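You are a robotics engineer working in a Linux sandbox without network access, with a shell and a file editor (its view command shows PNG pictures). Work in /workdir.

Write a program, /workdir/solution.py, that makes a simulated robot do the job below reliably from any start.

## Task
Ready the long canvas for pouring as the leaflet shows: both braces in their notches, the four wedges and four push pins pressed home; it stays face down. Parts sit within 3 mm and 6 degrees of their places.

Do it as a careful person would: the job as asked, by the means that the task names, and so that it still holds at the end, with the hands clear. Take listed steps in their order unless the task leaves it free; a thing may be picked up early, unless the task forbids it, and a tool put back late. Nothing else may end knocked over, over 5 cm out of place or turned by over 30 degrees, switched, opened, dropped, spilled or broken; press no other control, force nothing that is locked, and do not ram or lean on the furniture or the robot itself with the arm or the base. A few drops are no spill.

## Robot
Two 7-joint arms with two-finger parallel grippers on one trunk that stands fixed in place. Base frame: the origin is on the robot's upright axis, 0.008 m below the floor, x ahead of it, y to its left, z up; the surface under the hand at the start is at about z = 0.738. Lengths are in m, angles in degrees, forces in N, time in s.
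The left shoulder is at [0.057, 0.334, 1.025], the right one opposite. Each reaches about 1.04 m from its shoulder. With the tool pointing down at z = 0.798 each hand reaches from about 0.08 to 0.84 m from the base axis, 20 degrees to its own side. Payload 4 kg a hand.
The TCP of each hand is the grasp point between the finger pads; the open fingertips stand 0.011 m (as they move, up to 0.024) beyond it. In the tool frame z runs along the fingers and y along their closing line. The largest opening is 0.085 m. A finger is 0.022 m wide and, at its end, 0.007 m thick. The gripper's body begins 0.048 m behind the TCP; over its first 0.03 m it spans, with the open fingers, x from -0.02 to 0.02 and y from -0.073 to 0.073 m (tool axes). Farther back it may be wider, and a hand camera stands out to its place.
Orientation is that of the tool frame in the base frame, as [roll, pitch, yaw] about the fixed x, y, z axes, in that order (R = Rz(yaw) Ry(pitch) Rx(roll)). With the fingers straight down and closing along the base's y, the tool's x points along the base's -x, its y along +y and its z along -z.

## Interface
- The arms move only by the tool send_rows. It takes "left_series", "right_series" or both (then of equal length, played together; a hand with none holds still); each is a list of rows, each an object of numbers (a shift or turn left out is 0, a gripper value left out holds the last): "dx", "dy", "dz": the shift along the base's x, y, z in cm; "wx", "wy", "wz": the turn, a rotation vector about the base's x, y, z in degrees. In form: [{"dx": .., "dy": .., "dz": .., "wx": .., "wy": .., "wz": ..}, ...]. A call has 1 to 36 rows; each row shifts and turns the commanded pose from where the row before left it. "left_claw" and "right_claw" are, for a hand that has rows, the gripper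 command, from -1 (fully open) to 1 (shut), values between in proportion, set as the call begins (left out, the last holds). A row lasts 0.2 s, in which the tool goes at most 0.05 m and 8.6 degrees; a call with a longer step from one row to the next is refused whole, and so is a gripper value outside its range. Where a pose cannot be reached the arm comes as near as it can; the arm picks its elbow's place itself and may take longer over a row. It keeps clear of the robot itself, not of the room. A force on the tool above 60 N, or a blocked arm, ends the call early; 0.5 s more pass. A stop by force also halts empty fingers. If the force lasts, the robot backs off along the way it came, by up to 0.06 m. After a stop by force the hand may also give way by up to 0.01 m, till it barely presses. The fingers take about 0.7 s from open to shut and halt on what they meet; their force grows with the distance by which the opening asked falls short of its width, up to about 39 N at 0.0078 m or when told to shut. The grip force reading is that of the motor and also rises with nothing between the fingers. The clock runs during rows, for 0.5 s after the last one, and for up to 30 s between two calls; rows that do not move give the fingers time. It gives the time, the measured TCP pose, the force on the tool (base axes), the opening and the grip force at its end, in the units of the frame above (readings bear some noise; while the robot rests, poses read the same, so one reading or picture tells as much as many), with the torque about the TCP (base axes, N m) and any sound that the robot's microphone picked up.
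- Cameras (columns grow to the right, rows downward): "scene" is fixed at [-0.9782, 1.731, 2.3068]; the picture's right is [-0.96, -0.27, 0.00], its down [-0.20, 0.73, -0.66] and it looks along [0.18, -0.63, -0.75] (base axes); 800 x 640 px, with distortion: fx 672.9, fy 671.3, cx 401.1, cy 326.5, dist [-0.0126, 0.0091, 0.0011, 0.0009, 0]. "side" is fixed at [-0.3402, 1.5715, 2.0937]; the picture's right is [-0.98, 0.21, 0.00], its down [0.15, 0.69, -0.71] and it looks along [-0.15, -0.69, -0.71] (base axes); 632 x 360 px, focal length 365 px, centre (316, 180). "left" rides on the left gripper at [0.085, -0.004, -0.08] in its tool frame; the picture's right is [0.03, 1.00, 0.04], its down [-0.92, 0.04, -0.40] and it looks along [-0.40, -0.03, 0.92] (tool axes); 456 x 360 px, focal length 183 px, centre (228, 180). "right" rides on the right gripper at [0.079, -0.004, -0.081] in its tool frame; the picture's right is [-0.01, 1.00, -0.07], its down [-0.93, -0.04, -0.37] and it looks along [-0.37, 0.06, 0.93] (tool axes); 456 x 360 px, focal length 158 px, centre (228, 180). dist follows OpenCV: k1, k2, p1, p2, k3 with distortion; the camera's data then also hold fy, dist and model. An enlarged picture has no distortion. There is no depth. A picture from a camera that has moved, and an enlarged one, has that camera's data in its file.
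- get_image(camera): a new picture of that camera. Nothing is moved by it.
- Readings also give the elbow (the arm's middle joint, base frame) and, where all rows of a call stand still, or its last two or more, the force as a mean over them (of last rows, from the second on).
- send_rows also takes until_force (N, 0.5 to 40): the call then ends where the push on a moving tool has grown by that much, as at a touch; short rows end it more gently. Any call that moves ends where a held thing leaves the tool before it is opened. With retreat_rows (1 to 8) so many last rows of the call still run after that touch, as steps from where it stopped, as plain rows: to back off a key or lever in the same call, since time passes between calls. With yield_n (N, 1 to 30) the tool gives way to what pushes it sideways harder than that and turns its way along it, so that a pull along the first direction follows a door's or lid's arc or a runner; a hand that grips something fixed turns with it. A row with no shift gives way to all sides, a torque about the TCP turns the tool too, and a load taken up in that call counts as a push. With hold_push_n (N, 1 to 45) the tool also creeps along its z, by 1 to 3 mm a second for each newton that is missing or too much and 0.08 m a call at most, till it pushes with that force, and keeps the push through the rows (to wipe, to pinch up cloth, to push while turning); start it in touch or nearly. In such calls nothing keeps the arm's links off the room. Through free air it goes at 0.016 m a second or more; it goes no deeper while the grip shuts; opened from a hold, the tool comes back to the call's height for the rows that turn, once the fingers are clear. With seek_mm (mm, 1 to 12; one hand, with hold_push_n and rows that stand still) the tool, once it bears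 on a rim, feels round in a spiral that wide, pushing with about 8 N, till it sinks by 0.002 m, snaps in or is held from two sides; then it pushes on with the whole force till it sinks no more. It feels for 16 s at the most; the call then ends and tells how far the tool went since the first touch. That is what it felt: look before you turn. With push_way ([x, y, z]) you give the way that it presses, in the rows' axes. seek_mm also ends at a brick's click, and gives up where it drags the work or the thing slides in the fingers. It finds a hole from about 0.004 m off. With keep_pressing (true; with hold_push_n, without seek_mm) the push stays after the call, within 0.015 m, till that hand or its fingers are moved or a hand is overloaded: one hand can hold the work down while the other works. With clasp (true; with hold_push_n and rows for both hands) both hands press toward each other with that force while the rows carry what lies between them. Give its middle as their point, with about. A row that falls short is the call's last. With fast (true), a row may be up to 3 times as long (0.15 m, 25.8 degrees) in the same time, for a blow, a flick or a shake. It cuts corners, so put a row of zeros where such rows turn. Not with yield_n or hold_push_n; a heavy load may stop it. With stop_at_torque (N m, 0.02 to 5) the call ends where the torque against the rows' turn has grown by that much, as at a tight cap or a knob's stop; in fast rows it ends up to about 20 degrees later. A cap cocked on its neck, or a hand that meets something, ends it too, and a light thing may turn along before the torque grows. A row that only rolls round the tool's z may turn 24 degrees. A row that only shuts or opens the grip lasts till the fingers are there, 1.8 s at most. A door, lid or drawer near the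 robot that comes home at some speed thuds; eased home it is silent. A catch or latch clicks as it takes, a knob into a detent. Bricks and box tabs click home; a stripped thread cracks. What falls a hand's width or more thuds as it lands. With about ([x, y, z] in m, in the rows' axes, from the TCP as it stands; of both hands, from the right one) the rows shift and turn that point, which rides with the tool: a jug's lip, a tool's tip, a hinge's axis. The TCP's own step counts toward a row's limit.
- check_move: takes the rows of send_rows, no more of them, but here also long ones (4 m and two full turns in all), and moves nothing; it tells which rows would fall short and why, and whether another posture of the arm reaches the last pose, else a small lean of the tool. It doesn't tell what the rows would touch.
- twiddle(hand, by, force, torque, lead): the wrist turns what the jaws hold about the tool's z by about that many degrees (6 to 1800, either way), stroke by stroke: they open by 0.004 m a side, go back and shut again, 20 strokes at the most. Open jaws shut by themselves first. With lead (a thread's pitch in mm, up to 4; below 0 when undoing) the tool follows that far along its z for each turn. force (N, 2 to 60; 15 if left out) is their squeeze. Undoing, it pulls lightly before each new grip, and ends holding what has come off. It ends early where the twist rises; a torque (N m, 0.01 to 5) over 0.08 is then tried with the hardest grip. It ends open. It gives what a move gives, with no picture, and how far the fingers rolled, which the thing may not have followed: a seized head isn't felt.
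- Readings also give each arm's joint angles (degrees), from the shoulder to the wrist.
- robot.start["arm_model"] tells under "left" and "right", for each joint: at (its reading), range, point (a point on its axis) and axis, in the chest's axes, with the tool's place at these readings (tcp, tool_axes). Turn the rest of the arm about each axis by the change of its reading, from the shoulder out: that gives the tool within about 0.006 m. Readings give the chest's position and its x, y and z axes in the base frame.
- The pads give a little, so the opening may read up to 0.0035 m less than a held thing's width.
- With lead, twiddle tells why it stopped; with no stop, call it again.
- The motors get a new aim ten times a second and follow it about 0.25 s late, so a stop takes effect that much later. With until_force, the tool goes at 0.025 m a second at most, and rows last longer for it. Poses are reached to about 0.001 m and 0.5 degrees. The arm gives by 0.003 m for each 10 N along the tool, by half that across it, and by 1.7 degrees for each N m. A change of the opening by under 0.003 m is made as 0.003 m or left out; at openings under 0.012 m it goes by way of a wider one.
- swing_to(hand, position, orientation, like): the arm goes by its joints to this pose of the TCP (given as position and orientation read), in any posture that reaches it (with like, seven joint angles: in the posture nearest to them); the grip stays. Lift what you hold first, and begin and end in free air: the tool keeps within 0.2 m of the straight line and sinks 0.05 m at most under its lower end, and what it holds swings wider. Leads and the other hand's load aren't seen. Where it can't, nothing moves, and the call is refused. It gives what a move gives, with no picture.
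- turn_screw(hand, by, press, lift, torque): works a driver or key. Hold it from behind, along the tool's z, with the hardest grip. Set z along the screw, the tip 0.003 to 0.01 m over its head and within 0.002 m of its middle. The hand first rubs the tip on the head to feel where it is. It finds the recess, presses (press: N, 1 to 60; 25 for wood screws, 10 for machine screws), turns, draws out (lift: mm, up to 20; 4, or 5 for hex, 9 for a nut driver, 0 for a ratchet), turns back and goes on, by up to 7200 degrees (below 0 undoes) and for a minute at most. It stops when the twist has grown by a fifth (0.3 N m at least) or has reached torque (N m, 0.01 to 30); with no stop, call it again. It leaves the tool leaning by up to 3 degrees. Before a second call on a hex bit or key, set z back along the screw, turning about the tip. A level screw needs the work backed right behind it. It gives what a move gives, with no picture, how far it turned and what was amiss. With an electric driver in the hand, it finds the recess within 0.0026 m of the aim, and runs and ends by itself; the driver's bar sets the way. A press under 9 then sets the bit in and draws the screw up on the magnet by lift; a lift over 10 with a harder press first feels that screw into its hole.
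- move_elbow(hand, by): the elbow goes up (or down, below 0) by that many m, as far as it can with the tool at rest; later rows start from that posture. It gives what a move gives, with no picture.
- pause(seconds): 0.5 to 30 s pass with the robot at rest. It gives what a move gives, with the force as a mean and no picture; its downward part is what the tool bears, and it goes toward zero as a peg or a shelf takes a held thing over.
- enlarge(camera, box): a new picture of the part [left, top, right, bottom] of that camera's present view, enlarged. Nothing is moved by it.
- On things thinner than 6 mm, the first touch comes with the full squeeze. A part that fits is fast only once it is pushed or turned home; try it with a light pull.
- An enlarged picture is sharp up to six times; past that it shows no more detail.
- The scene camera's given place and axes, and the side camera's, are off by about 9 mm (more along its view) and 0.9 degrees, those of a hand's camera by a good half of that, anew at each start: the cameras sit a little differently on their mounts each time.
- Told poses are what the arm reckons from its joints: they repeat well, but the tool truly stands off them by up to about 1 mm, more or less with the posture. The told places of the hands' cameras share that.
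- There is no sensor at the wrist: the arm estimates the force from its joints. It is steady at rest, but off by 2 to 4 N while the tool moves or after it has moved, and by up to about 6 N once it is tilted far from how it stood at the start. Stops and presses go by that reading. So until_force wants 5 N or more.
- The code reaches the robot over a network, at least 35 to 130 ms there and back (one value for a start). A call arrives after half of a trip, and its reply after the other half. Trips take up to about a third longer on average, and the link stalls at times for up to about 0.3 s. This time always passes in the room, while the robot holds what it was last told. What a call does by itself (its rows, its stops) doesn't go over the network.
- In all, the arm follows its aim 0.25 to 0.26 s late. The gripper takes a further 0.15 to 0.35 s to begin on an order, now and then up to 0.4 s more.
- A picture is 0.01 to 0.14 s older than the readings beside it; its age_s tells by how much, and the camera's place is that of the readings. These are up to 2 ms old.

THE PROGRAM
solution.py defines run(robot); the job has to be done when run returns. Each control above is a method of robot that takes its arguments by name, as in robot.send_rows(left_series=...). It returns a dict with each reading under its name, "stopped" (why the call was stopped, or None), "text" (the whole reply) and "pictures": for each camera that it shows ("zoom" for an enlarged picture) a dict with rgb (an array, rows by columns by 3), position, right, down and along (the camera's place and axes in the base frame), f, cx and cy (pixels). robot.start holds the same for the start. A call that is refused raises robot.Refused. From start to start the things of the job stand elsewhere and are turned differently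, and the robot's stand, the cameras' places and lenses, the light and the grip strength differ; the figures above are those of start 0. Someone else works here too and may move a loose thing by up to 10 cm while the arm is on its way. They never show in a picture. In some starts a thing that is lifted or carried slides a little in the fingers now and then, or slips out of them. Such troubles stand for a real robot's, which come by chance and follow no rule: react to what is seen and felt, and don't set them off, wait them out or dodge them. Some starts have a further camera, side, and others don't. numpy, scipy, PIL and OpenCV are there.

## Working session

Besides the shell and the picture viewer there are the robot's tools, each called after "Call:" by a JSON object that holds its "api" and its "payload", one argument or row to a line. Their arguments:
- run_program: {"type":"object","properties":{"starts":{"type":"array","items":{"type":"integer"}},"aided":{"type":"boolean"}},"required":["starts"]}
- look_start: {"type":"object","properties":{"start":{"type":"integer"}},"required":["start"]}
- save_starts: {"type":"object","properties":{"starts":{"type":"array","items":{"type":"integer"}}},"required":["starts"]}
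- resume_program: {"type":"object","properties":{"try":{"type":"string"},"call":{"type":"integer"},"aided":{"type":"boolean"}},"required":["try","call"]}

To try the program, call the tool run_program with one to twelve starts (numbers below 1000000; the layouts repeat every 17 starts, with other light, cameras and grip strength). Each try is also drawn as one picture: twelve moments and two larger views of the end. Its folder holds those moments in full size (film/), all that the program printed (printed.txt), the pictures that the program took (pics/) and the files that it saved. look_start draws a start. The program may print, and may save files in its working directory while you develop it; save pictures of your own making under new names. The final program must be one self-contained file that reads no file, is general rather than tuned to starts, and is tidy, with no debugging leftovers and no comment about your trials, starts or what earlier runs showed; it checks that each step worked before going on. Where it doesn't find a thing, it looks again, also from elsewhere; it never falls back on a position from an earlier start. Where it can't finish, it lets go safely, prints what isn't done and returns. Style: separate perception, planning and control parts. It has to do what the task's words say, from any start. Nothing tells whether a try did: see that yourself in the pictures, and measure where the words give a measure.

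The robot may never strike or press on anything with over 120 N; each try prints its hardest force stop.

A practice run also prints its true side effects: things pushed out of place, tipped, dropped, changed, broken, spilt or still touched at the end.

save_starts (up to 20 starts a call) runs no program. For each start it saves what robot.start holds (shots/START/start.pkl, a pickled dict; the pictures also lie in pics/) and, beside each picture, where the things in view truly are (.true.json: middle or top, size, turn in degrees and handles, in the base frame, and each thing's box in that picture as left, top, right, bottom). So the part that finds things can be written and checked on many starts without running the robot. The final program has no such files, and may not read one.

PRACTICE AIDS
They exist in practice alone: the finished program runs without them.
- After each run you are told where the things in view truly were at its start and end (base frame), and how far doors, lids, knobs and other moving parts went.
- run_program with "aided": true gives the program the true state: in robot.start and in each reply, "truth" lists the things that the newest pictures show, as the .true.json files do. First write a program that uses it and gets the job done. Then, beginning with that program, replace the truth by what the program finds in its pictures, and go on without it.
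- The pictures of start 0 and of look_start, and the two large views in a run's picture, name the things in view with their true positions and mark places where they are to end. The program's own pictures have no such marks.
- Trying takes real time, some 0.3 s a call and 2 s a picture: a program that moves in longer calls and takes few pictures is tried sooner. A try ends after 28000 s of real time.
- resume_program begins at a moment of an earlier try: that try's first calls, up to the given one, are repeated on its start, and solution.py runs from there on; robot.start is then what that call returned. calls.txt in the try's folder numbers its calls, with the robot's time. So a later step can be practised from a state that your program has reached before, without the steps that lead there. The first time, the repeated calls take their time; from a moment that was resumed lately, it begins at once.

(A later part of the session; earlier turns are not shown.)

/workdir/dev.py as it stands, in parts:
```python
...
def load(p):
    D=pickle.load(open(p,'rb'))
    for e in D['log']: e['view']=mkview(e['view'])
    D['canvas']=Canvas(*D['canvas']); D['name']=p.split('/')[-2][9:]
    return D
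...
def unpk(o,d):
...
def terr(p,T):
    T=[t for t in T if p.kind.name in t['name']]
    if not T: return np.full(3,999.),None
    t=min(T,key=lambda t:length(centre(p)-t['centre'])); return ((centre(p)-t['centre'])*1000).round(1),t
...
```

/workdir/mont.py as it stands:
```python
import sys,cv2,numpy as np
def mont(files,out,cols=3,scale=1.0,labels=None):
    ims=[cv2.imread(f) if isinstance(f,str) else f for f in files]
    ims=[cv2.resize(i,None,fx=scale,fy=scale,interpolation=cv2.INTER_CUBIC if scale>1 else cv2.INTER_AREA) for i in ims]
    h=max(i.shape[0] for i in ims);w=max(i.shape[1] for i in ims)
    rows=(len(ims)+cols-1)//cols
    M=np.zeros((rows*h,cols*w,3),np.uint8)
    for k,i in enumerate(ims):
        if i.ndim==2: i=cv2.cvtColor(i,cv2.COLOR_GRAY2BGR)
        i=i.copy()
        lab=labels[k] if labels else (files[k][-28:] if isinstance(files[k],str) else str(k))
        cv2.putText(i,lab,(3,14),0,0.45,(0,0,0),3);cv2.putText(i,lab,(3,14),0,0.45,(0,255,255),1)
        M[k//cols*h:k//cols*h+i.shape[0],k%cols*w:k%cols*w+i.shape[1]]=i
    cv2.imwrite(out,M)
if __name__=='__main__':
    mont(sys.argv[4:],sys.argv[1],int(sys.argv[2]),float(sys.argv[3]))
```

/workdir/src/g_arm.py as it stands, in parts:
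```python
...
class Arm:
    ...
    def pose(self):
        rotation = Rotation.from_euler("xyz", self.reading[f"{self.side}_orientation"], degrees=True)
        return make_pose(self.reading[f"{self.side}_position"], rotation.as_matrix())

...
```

```bash
cd /workdir && python3 redo.py '011*' measure_ '' 3.3
```

```text
011/1 166 held wedge 0.20 [ 1.2  0.5 10.9] tilt 1.1/0 0.0s
011/1 368 held h pin 0.81 [ 0.1  0.6 -1.1] tilt 1.8/7 0.0s
011/10 55 loose wedge 0.66 [ 0.7 -1.2 -0.4] tilt 3.4/0 0.8s
011/10 162 seated wedge None [-0.1  0.4  0. ] tilt 0.0/0 0.0s
011/10 196 held wedge 0.19 [ 0.5 -0.8  7.6] tilt 2.0/0 0.0s
011/10 255 seated wedge 0.63 [-0.7 -0.3  0.1] tilt 3.9/0 0.0s
011/12 136 held brace 0.76 [15.4 -3.6  0.6] tilt 0.3/1 0.0s
011/12 157 seated brace 0.75 [21.9 -4.4 -0. ] tilt 6.4/10 0.1s
011/12 159 again brace 0.77 [21.7 -4.2  0.1] tilt 6.5/10 0.0s
011/12 165 held brace 0.67 [ 1.6 -1.6  9. ] tilt 2.3/4 0.0s
011/12 174 held brace 0.58 [ 0.6 -4.2 11.2] tilt 0.6/0 0.0s
011/12 179 held brace 0.63 [ 0.5 -3.7 10.6] tilt 0.5/1 0.0s
011/12 189 held brace 0.65 [ 1.4 -4.1 10.1] tilt 9.1/7 0.0s
011/12 234 held wedge 0.61 [ 1.7 -1.   2.7] tilt 0.2/2 0.0s
011/12 287 held wedge 0.60 [0.6 0.2 3.3] tilt 0.7/1 0.0s
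011/12 305 seated wedge None [ 0.3 -0.9  0.1] tilt 0.0/0 0.0s
011/12 307 again wedge None [ 0.4 -0.8 -0.2] tilt 0.0/0 0.0s
011/2 117 seated brace 0.89 [ 1.3 -0.2  4.3] tilt 0.7/0 0.1s
011/2 119 again brace 0.88 [-1.  -0.   3.5] tilt 0.5/0 0.0s
011/3 88 held brace 0.75 [-0.9  0.1  5. ] tilt 3.3/1 0.0s
011/3 106 seated brace 0.88 [-2.7  0.6  3.3] tilt 0.9/0 0.1s
011/3 128 held brace 0.75 [-0.8 -0.3  4.1] tilt 2.7/0 0.0s
011/3 162 loose wedge None [-1.5  3.5 -3.4] tilt 0.0/51 0.9s
011/3 198 loose wedge None [-4.6  3.1 -3.4] tilt 0.0/51 0.8s
011/3 254 loose wedge None [-4.3  2.7 -3.4] tilt 0.0/51 0.8s
011/4 217 seated wedge 0.54 [-0.5 -0.5  0.2] tilt 3.3/0 0.0s
011/5 192 held wedge 0.43 [-0.4 -1.6 -3.9] tilt 3.4/2 0.0s
011/5 216 held wedge 0.41 [-0.4  0.7  4.3] tilt 0.0/2 0.0s
011/6 134 seated brace 0.89 [-1.1  0.8  3.5] tilt 0.7/0 0.1s
011/6 167 held wedge 0.67 [-0.1  1.3  3.2] tilt 0.4/2 0.0s
011/6 240 held wedge 0.44 [-0.4  1.6 -3. ] tilt 1.2/2 0.0s
011/7 185 held wedge 0.57 [1.8 2.1 1.9] tilt 0.5/0 0.0s
011/7 246 held wedge 0.28 [1.2 2.1 5. ] tilt 0.6/2 0.0s
011/7 259 held wedge 0.28 [1.7 2.1 4.7] tilt 0.5/2 0.0s
011/9 95 loose brace 0.89 [-0.4  0.8 -0.1] tilt 12.6/18 1.0s
011/9 97 again brace 0.88 [-0.4  0.8  1.7] tilt 11.9/18 0.0s
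011/9 103 held brace 0.75 [0.2 1.8 2.9] tilt 3.1/5 0.0s
011/9 110 held brace 0.77 [-0.2  1.3  3.1] tilt 1.1/3 0.0s
011/9 193 held wedge 0.49 [ 0.4  1.4 -5.5] tilt 1.5/2 0.0s
011/9 220 held wedge 0.51 [-0.6 -0.1 -5.2] tilt 0.9/1 0.0s
again brace 30 scores [0.81 0.84 0.88]
again push pin 39 scores [0.76 0.78 0.81]
again wedge 40 scores [0.57 0.6  0.73]
held brace 26 scores [0.7  0.73 0.77]
held push pin 45 scores [0.71 0.72 0.8 ]
held wedge 34 scores [0.33 0.41 0.67]
loose brace 29 scores [0.83 0.85 0.9 ]
loose push pin 60 scores [0.7  0.77 0.87]
loose wedge 51 scores [0.62 0.67 0.71]
seated brace 23 scores [0.87 0.88 0.89]
seated push pin 18 scores [0.8  0.81 0.87]
seated wedge 35 scores [0.46 0.56 0.66]
```

View /workdir/v/a.png

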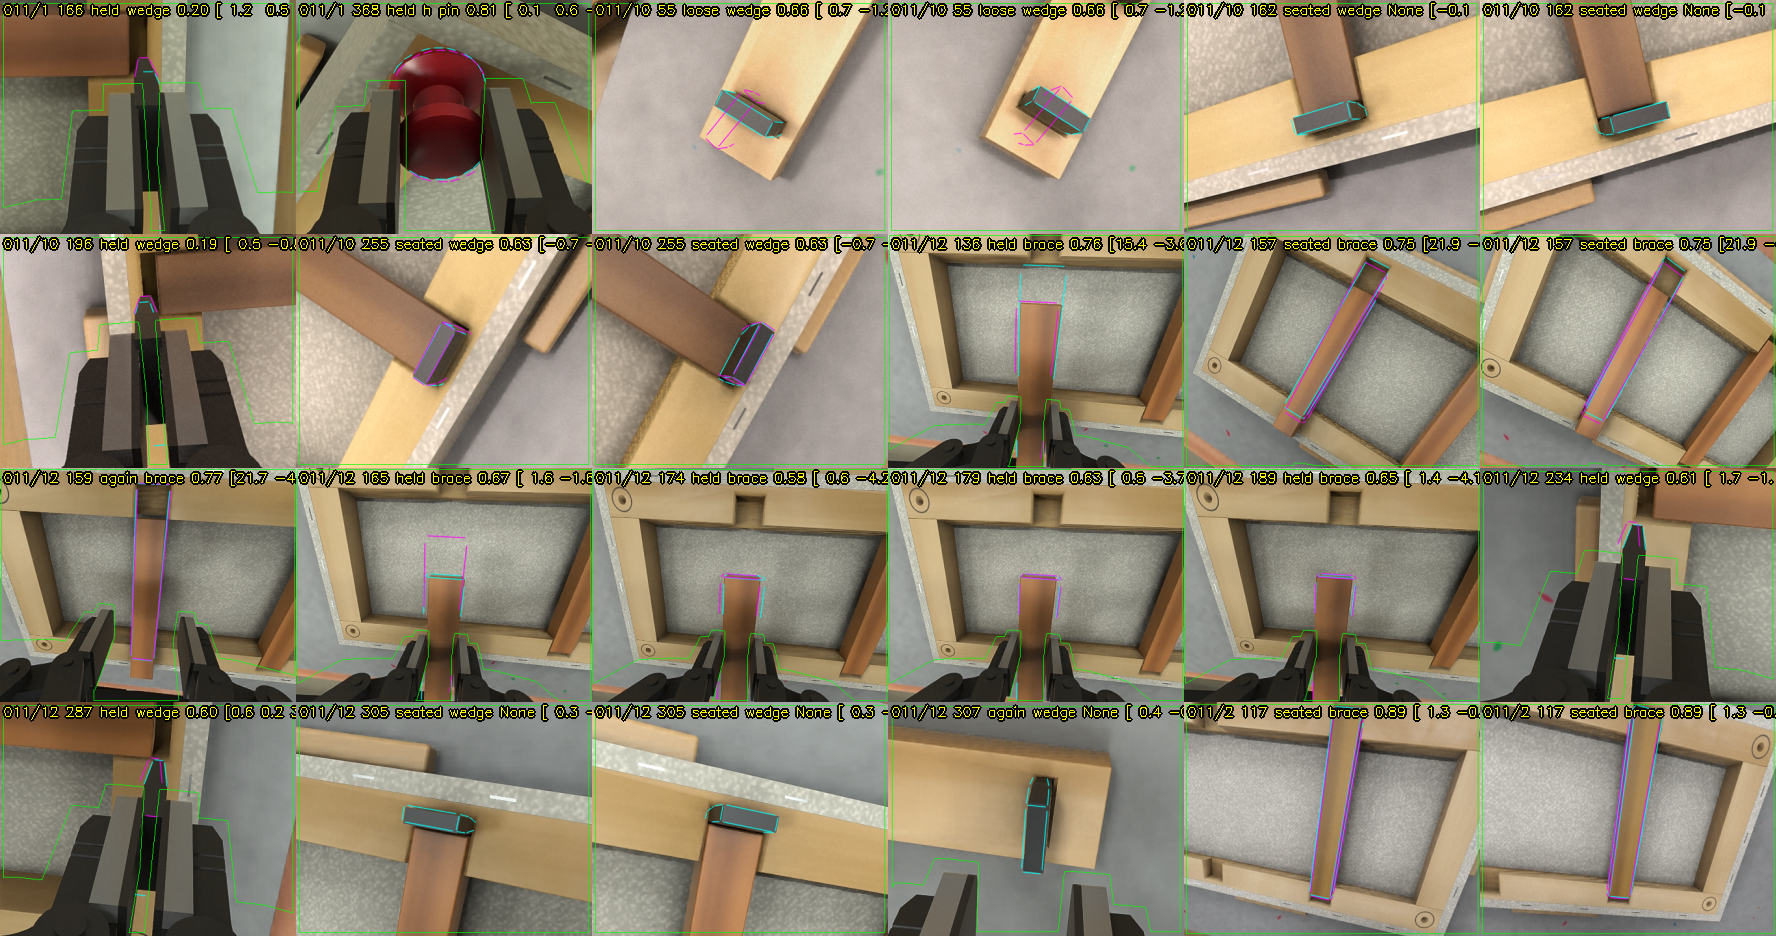

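```bash
cd /workdir && python3 - <<'EOF'
from dev import *
last=None
for d in sorted(glob.glob('runs/011*')):
    out=[]
    for e in pickle.load(open(d+'/log.pkl','rb')):
        if e['fn']=='measure_again' and e['out']: last=terr(unpk(e['out'],d),e['truth'])[0]
        if e['fn']=='measure_held' and last is not None:
            g=unpk(e['args'][1],d); err,t=terr(g,e['truth']); tool=e['args'][0][1]['tool']
            out.append('%s%s/%d'%(g.kind.name[0],np.round(-err@tool[:3,:3]-[0,0,last[2]]).astype(int),t['tilt'])); last=None
    print(d[-3:],*out)
s=pickle.load(open('shots/0/start.pkl','rb')); print(s['arm_model']['right']['range'],s['arm_model']['left']['range'])
for d in sorted(glob.glob('runs/011*')):
    E=[e for e in pickle.load(open(d+'/log.pkl','rb')) if e['fn']=='fit_canvas' and len(e['args'][3])>3]
    print(d[-3:],[len(e['args'][0]) for e in E],[(unpk(e['out'][0],d).pose[:3,3]*1000-[1000*np.r_[t['centre'][:2],t['foot_top_z'][1]] for t in e['truth'] if 'blank' in t['name']][0]).round(1) for e in E[3::4]])
EOF
grep -h "< set_down" runs/011*/log.txt | awk '{printf "%s ", $4*1000}'; echo; for d in runs/011*; do grep -B1 snap $d/log.txt | grep -v 'snap\|--' | sed 's/.* F \[[^,]*, [^,]*, \([-0-9.]*\)\].*/\1/' | cut -c1-5 | tr '\n' ' '; echo; done
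```

```text
rt0 b[1 0 0]/1 b[0 0 0]/0 w[0 1 0]/2 w[-1  0  0]/2 w[-1  1 -1]/2 w[-1  1  0]/2 p[ 2  0 -1]/1 p[1 0 0]/1 p[1 0 0]/2 p[2 0 0]/0
rt1 b[0 0 1]/0 b[0 0 0]/1 w[0 0 1]/0 w[0 0 0]/0 w[1 0 1]/2 w[0 0 1]/1 p[0 0 0]/1 p[-1  0  0]/0 p[-1  0 -1]/0 p[ 0  0 -1]/7
t10 b[ 0  0 -1]/0 b[0 0 4]/1 w[1 0 0]/3 w[0 0 0]/1 w[ 0  0 -1]/0 w[-1  0 -1]/3 p[0 0 0]/1 p[ 0  0 -1]/0 p[0 0 0]/0 p[1 0 0]/3 p[1 1 1]/3
t12 b[-1 -1  0]/1 b[0 0 0]/1 b[-23  -1   2]/4 b[ 0 -1 -1]/1 w[1 0 0]/2 w[1 0 0]/1 w[1 1 0]/1
rt2 b[0 0 0]/1 b[ 1  0 -1]/1
rt3 b[1 1 0]/1 b[1 0 0]/0
rt4 b[0 0 0]/0 b[0 0 0]/0 b[ 0 -1  1]/0 w[0 0 0]/2 w[0 0 0]/1 w[0 0 0]/2 w[0 0 0]/2 p[1 0 0]/1 p[1 1 1]/0 p[0 0 0]/0 p[1 0 0]/1
rt5 b[0 0 0]/1 b[ 0  0 -1]/1 w[1 0 0]/1 w[ 1  0 -1]/2 w[ 1  0 -1]/2 w[0 0 0]/2 p[1 0 1]/1 p[1 0 0]/0 p[0 0 0]/1 p[ 0  0 -1]/3
rt6 b[0 0 0]/1 b[1 0 0]/0 b[0 0 0]/0 w[-1  0  0]/2 w[ 0  0 -1]/2 w[0 1 0]/0 w[-1  1  0]/2 p[1 1 0]/0 p[2 0 0]/0 p[0 0 0]/0 p[1 1 0]/4
rt7 b[-3  0  0]/1 b[-1  0  2]/0 w[-1 -1 -1]/2 w[-2 -1 -1]/0 w[-1 -1 -1]/1 w[-1 -1 -1]/2 p[-1  0 -1]/0 p[-1  0  0]/0 p[0 0 0]/1 p[-1  0  0]/0 p[-1 -1  0]/1
rt8 b[-2  0  0]/1 b[-2  0  1]/1 w[ 0 -1  0]/1 w[-1 -1  0]/2 w[ 0 -1  0]/1 w[-1 -1 -1]/1 p[-1  0  1]/0 p[0 0 0]/0 p[0 0 0]/1 p[0 0 1]/0 p[ 0 -1  1]/2
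rt9 b[ 1  1 -1]/5 b[0 0 0]/0 w[ 0  0 -1]/1 w[0 0 0]/2 w[0 0 0]/1 w[ 0 -1 -1]/2 p[1 0 0]/1 p[ 2  1 -1]/1 p[0 0 1]/0 p[1 1 0]/1
[[-175.0, 175.0], [-126.0, 126.0], [-175.0, 175.0], [2.0, 145.0], [-175.0, 175.0], [-117.0, 117.0], [-175.0, 175.0]] [[-175.0, 175.0], [-126.0, 126.0], [-175.0, 175.0], [2.0, 145.0], [-175.0, 175.0], [-117.0, 117.0], [-175.0, 175.0]]
rt0 [4, 6, 8, 12] [array([-1.7,  0.3,  0.7])]
rt1 [4, 6, 9, 12, 0, 3, 6, 9] [array([0.4, 0.1, 0.3]), array([-0.1,  0.4,  0.6])]
t10 [3, 5, 7, 11, 0, 3, 6, 8] [array([ 0.2, -0.6,  0.4]), array([ 0.3, -0.2,  1.2])]
t12 [4, 6, 8, 11] [array([-0.8, -1.6,  0.5])]
rt2 [4, 6, 9, 12] [array([-0.5,  0.1,  0.2])]
rt3 [4, 6, 9, 12] [array([-1.4,  0.1,  1.1])]
rt4 [4, 6, 8, 12] [array([-0. , -0.1,  0.1])]
rt5 [3, 6, 9, 12, 0, 3, 6, 9] [array([-0.9, -0.3, -0.1]), array([-0.8, -0.7,  0.2])]
rt6 [4, 6, 9, 13] [array([-0.6,  0.5,  0.4])]
rt7 [3, 5, 7, 10] [array([ 2.6, -0.1, -0.6])]
rt8 [4, 6, 9, 13] [array([ 1.2,  0.5, -0.7])]
rt9 [4, 6, 9, 13, 0, 3, 6, 9] [array([-0.2,  0.4,  0.9]), array([-0.4,  0.8, -0.2])]
-0.6 -0.5 0.5 0.2 1.4 1.7 3.7 7.6 6.3 11.3 16.2 11.4 12.6 0.8 1.2 3.9 1 0.8 -0.3 6.4 7.5 6.5 9.8 -0.2 1.5 -0.2 0.6 0.2 0.6 5.7 5.9 7.1 10.7 15.1 15.9 11.1 0.2 5.5 9.6 25.3 9.6 13.2 0.7 3.5 0.2 4.5 -0.6 1.3 3.1 5.7 6 1.6 0.5 3.2 1.3 0.5 -0.3 6.7 6.3 7.2 6.7 -0.1 0.4 0.4 0.1 -0.3 0.9 3.9 6.3 6.8 10.7 -0.6 -0.1 0.6 2.6 3.4 0.4 -0.6 4.3 6 7 0.1 1 4.6 15.2 1.2 0.8 15.2 17.3 3.7 -0.8 13.3 14.3 1.1 5.3 6.4 6.5 7.1 10.9 4 20.3 5.2 0.9 15.5 16.6 0.5 12 12.9 0 2.4 7.4 7.3 5.7 6.1 10.7 16 6.3 1.5 1.3 -5.3 -5.5 2.5 8.5 6.8 7.3 12.5 17.5 13.1 
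10.8 6.5 0.2 8.1 14.6 15.0 22.7 
12.9 8.3 8.3 -0.6 28.8 29.4 31.6 
3.5 9.6 7.7 3.1 26.4 24.7 32.6 
7.0 0.2 11.6 


5.9 11.0 6.4 2.2 21.3 33.2 25.3 24.2 
13.7 8.1 6.3 7.8 20.8 27.7 20.9 
0.6 8.3 3.9 2.3 14.5 18.4 27.0 
3.7 8.4 0.9 9.8 14.9 22.7 21.2 23.4 
10.6 10.9 12.2 7.5 23.9 25.5 25.1 15.2 
0.3 8.0 7.3 1.2 29.0 25.6 29.9 
```

```bash
cd /workdir && ls && wc -l src/*.py && cat src/a_geom.py src/b_kit.py
```

```text
an0.py
an1.py
an2.py
collect.py
dev.py
ed.py
lg.sh
lib0.py
mont.py
pics
redo.py
runs
sh.py
shots
solution.py
spy.py
src
start0
summ.py
t1.py
t2.py
t3.py
t4.py
t5.py
v
   87 src/a_geom.py
  222 src/b_kit.py
  156 src/c_view.py
  281 src/d_parts.py
  235 src/e_plan.py
  130 src/g_arm.py
  272 src/h_job.py
 1383 total
"""Readies a long canvas for pouring: two braces, then four wedges, then four push pins.

Lengths are in metres, angles in degrees, forces in newtons. A pose is a 4 x 4 matrix in the
robot's base frame unless said otherwise.
"""
import functools
import itertools
from dataclasses import dataclass

import cv2
import numpy as np
from scipy.optimize import least_squares
from scipy.spatial.transform import Rotation

# ==================================================================================================
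# Geometry
# ==================================================================================================

X, Y, Z = np.eye(3)
CORNERS = np.array([(-1, -1), (-1, 1), (1, 1), (1, -1)])


def turn(axis, degrees=1.0):
    return Rotation.from_rotvec(np.multiply(axis, degrees), degrees=True).as_matrix()


def rotation_vector(rotation):
    return Rotation.from_matrix(rotation).as_rotvec(degrees=True)


def make_pose(position=(0, 0, 0), rotation=np.eye(3)):
    pose = np.eye(4)
    pose[:3, :3], pose[:3, 3] = rotation, position
    return pose


def inverse(pose):
    return make_pose(-pose[:3, :3].T @ pose[:3, 3], pose[:3, :3].T)


def apply(pose, points):
    return np.asarray(points) @ pose[:3, :3].T + pose[:3, 3]


def shifted(pose, by):
    return make_pose(pose[:3, 3] + by, pose[:3, :3])


def nudged(pose, change):
    """The pose after a shift (mm) and a turn (degrees), both in its own axes."""
    return pose @ make_pose(np.divide(change[:3], 1000), turn(change[3:]))


def blend(first, second, share):
    swing = rotation_vector(second[:3, :3] @ first[:3, :3].T)
    return make_pose((first + share * (second - first))[:3, 3], turn(swing, share) @ first[:3, :3])


def length(vector):
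    return np.linalg.norm(vector, axis=-1)


def unit(vector):
    return vector / np.maximum(length(vector), 1e-12)[..., None]


def wrapped(angle):
    return (angle + 180) % 360 - 180


def heading(vector):
    return np.degrees(np.arctan2(vector[1], vector[0]))


def angle_between(a, b):
    return np.degrees(np.arccos(np.clip(a @ b, -1, 1)))


def circle(count):
    angles = np.linspace(0, 2 * np.pi, count, endpoint=False)
    return np.c_[np.cos(angles), np.sin(angles)]


def box_corners(xs, ys, zs):
    return np.array(list(itertools.product(xs, ys, zs)), float)


# ==================================================================================================
# Shapes of the kit (at its nominal size) and of the hand
# ==================================================================================================

# The canvas frame lies in the top of the bars: x across them and away from the robot, y to the left.
CANVAS_HALF = np.array([0.1, 0.2])
CANVAS_DEPTH = 0.0296
BAR_WIDTH = 0.035
CLOTH_HEM = 0.009
RING_AT = np.array([0.0780, 0.1775])
RING_RADIUS = 0.0086
NOTCH_AT, NOTCH_WIDTH, NOTCH_DEPTH, NOTCH_END = 0.0667, 0.0245, 0.0157, 0.0863
BOARD_THICKNESS = 0.0157
WORK_HEIGHT = 0.775  # where the search for the canvas begins; its real height is measured

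FINGERS_DOWN = np.diag([1.0, -1.0, -1.0])
FULL_OPENING = 0.085
WRIST_TO_TCP = 0.31


def fingertip(opening):
    """How far the fingertips stand beyond the TCP."""
    return np.interp(opening, [0, 0.02, 0.042, 0.064, 0.085], [0.0235, 0.024, 0.0222, 0.018, 0.011])


def hand_hulls(opening):
    """The fingers, their linkages and the palm, as convex point sets in the tool frame."""
    tip, half = fingertip(opening), opening / 2
    hulls = [np.r_[box_corners((-0.013, 0.013), (-0.02, 0.02), [-0.048]),
                   box_corners((-0.02, 0.02), (-0.045, 0.045), [-0.075])]]
    for side in (-1, 1):
        pad = box_corners((-0.011, 0.011), (half, half + 0.0075), (tip - 0.038, tip))
        back = box_corners((-0.008, 0.008), (half + 0.007, half + 0.0145), (tip - 0.04, tip - 0.006))
        link = np.r_[box_corners((-0.014, 0.014), (half + 0.001, half + 0.018), [tip - 0.037]),
                     box_corners((-0.018, 0.018), (half + 0.001, half + 0.034), [tip - 0.045]),
                     box_corners((-0.02, 0.02), (0.005, 0.068), [-0.068])]
        hulls += [hull * (1, side, 1) for hull in (pad, back, link)]
    return hulls


@functools.cache
def hand_points(opening):
    """Points all over the hand, its camera and the wrist, in the tool frame."""
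    hulls = hand_hulls(opening) + [box_corners(xs, (-y, y), zs) for xs, y, zs in (
        ((0.064, 0.1), 0.02, (-0.12, -0.08)), ((-0.055, -0.032), 0.016, (-0.121, -0.085)),
        ((-0.037, 0.037), 0.037, (-0.14, -0.103)), ((-0.045, 0.078), 0.045, (-0.17, -0.137)),
        ((-0.05, 0.05), 0.05, (-0.36, -0.17)))]
    shares = np.linspace(0, 1, 5)[:, None, None, None]
    points = [(hull * shares + hull[:, None] * (1 - shares)).reshape(-1, 3) for hull in hulls]
    return np.unique(np.concatenate(points).round(5), axis=0)


def block(*sections):
    """Rings of corner points of a solid with rectangular sections, each (z, half x, half y)."""
    return np.array([np.c_[CORNERS * (x, y), np.full(4, z)] for z, x, y in sections])


def lathe(*sections):
    """Rings of points of a solid with round sections, each (z, radius)."""
    return np.array([np.c_[circle(48) * radius, np.full(48, z)] for z, radius in sections])


@dataclass(frozen=True, eq=False)
class Kind:
    """A kind of part. Its frame lies in the middle of its top, with z up when it is seated."""
    name: str
    shape: np.ndarray     # rings of surface points from the top down
    seats: tuple          # (x, y, z, yaw) in the canvas frame
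    contrast: np.ndarray  # mixes of log colour that show its edges; a single one rises outwards
    edge: float           # a clear step in that mix
    doubt: tuple          # how far it may be off a likely resting pose (mm, degrees)


BRACE = Kind("brace", block((0, 0.0798, 0.0116), (-0.0157, 0.0798, 0.0116)),
             tuple((0, side * NOTCH_AT, 0, 0) for side in (-1, 1)),
             np.array([(0.3, 0.4, 0.3), (1.5, -1.5, 0), (0, 0.8, -0.8)]), 0.12, (3, 3, 3, 0.3, 2, 4))
WEDGE = Kind("wedge", block((0, 0.0109, 0.003), (-0.014, 0.0109, 0.003), (-0.03, 0.01, 0.0015)),
             tuple((x * 0.0832, y * NOTCH_AT, 0.0146, 90) for x, y in CORNERS),
             np.array([(1.0, 0, 0)]), 0.25, (3, 3, 3, 1, 2, 6))
PIN = Kind("push pin", lathe((0, 0.0085), (-0.0012, 0.011), (-0.0048, 0.011), (-0.0085, 0.006),
                             (-0.016, 0.0065), (-0.0215, 0.0133), (-0.023, 0.0133), (-0.0335, 0)),
           tuple((x, y, 0.023, 0) for x, y in CORNERS * RING_AT),
           np.array([(-1.0, 1.2, -0.2)]), 0.3, (3, 3, 3, 5, 5, 1))
KINDS = (BRACE, WEDGE, PIN)


@dataclass
class Box:
    pose: np.ndarray
    half: np.ndarray

    @classmethod
    def between(cls, frame, low, high):
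        return cls(frame @ make_pose(np.add(low, high) / 2), np.abs(np.subtract(high, low)) / 2)

    def distance(self, points):
        """Distance from the surface, below zero inside."""
        beyond = np.abs(apply(inverse(self.pose), points)) - self.half
        return length(np.maximum(beyond, 0)) + np.minimum(beyond.max(-1), 0)

    def hides(self, eye, points):
        """Which of the points lie in the box or behind it, as seen from the eye."""
        eye, points = apply(inverse(self.pose), eye), apply(inverse(self.pose), points)
        core = self.half - 0.0012
        shares = (np.array([-core, core])[:, None] - eye) / (points - eye + 1e-12)
        return shares.min(0).max(-1) < np.minimum(shares.max(0).min(-1), 1)


def clearance(points, boxes, enough=0.03):
    """The least distance between the points and the boxes, as far as it is below enough."""
    low, high = points.min(0), points.max(0)
    near = [box for box in boxes
            if np.all(np.abs(box.pose[:3, 3] - (low + high) / 2)
                      < (high - low) / 2 + np.abs(box.pose[:3, :3]) @ box.half + enough)]
    return min([enough] + [box.distance(points).min() for box in near])


@dataclass(eq=False)
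class Part:
    kind: Kind
    pose: np.ndarray
    scale: float
    score: float = 0.0  # how well the pictures bear this pose out, from 0 to 1
    sight: tuple = (0, 0, 1)  # of a rough sighting: the line along which it may be off

    @property
    def shape(self):
        return self.kind.shape * self.scale

    @property
    def middle(self):
        return apply(self.pose, self.shape[:7].mean((0, 1)))

    @property
    def points(self):
        rings = self.shape[:, ::4] if self.kind is PIN else np.linspace(
            self.shape, np.roll(self.shape, 1, axis=1), 12, endpoint=False)
        return apply(self.pose, rings.reshape(-1, 3))

    def at(self, pose, score=0.0):
        return Part(self.kind, pose, self.scale, score)

    def boxes(self):
        shape = self.shape
        pieces = (shape[:3], shape[3:5], shape[5:7]) if self.kind is PIN else [shape]
        return [Box.between(self.pose, piece.min((0, 1)), piece.max((0, 1))) for piece in pieces]


@dataclass
class Canvas:
    """Where the canvas lies and how large the kit is against its nominal size."""
    pose: np.ndarray
    scale: float

    def point(self, local):
        return apply(self.pose, np.multiply(local, self.scale))

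    def local(self, points):
        return apply(inverse(self.pose), points) / self.scale

    def rings(self):
        return self.point(np.c_[CORNERS * RING_AT, np.zeros(4)])

    def seated(self, kind, seat):
        """A part as it would sit in that seat."""
        pose = make_pose(self.point(seat[:3]), self.pose[:3, :3] @ turn(Z, seat[3]))
        return Part(kind, pose, self.scale)

    def fixtures(self):
        """The table, the work board with its cleats and racks, and the canvas on it."""
        board, strip = -CANVAS_DEPTH, -CANVAS_DEPTH + BOARD_THICKNESS
        table = board - BOARD_THICKNESS
        (x, y), (inner_x, inner_y) = CANVAS_HALF, CANVAS_HALF - BAR_WIDTH
        near, far = NOTCH_AT - NOTCH_WIDTH / 2, NOTCH_AT + NOTCH_WIDTH / 2
        spans = [((-0.205, -1.5, -0.2), (1, 1.5, table)),
                 ((-0.188, -0.424, table), (0.148, 0.424, board)),
                 ((-x, -y, board), (x, y, board + 0.0015)),
                 ((-0.108, 0.333, board), (0.093, 0.369, strip)),
                 ((-0.108, -0.366, board), (0.093, -0.335, strip))]
        for side in (-1, 1):
            spans += [((side * inner_x, low, board), (side * x, high, 0)) for low, high in (
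                (-y, -far), (-near, near), (far, y))]
            spans += [((side * inner_x, -y, board), (side * x, y, -NOTCH_DEPTH)),
                      ((side * NOTCH_END, -y, board), (side * x, y, 0)),
                      ((-x, side * inner_y, board), (x, side * y, 0)),
                      ((side * x, -0.051, board), (side * (x + 0.014), 0.051, strip)),
                      ((-0.031, side * y, board), (0.031, side * (y + 0.014), strip))]
        return [Box.between(self.pose, *np.multiply(span, self.scale)) for span in spans]

    def leaflet_zone(self):
        """The room behind the board in which the leaflet leans back."""
        slope = self.pose @ make_pose((0.15, 0.02, -0.045), turn(Y, 32))
        return Box.between(slope, (0, -0.245, -0.05), (0.15, 0.245, 0.33))


@dataclass
class Scene:
    """What is known of the work: the canvas, the loose parts and the seats that are filled."""
    canvas: Canvas
    loose: list
    filled: list  # (kind, seat)

    def loose_of(self, kind):
        return [part for part in self.loose if part.kind is kind]

    def open_seats(self, kind):
        return [seat for seat in kind.seats if (kind, seat) not in self.filled]

    def missing(self, kind):
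        return len(self.open_seats(kind)) - len(self.loose_of(kind))

    def parts(self, without=None):
        return ([part for part in self.loose if part is not without]
                + [self.canvas.seated(kind, seat) for kind, seat in self.filled])

    def solids(self, without=None):
        return self.canvas.fixtures() + [box for part in self.parts(without) for box in part.boxes()]

    def obstacles(self, without=None):
        return self.solids(without) + [self.canvas.leaflet_zone()]
```

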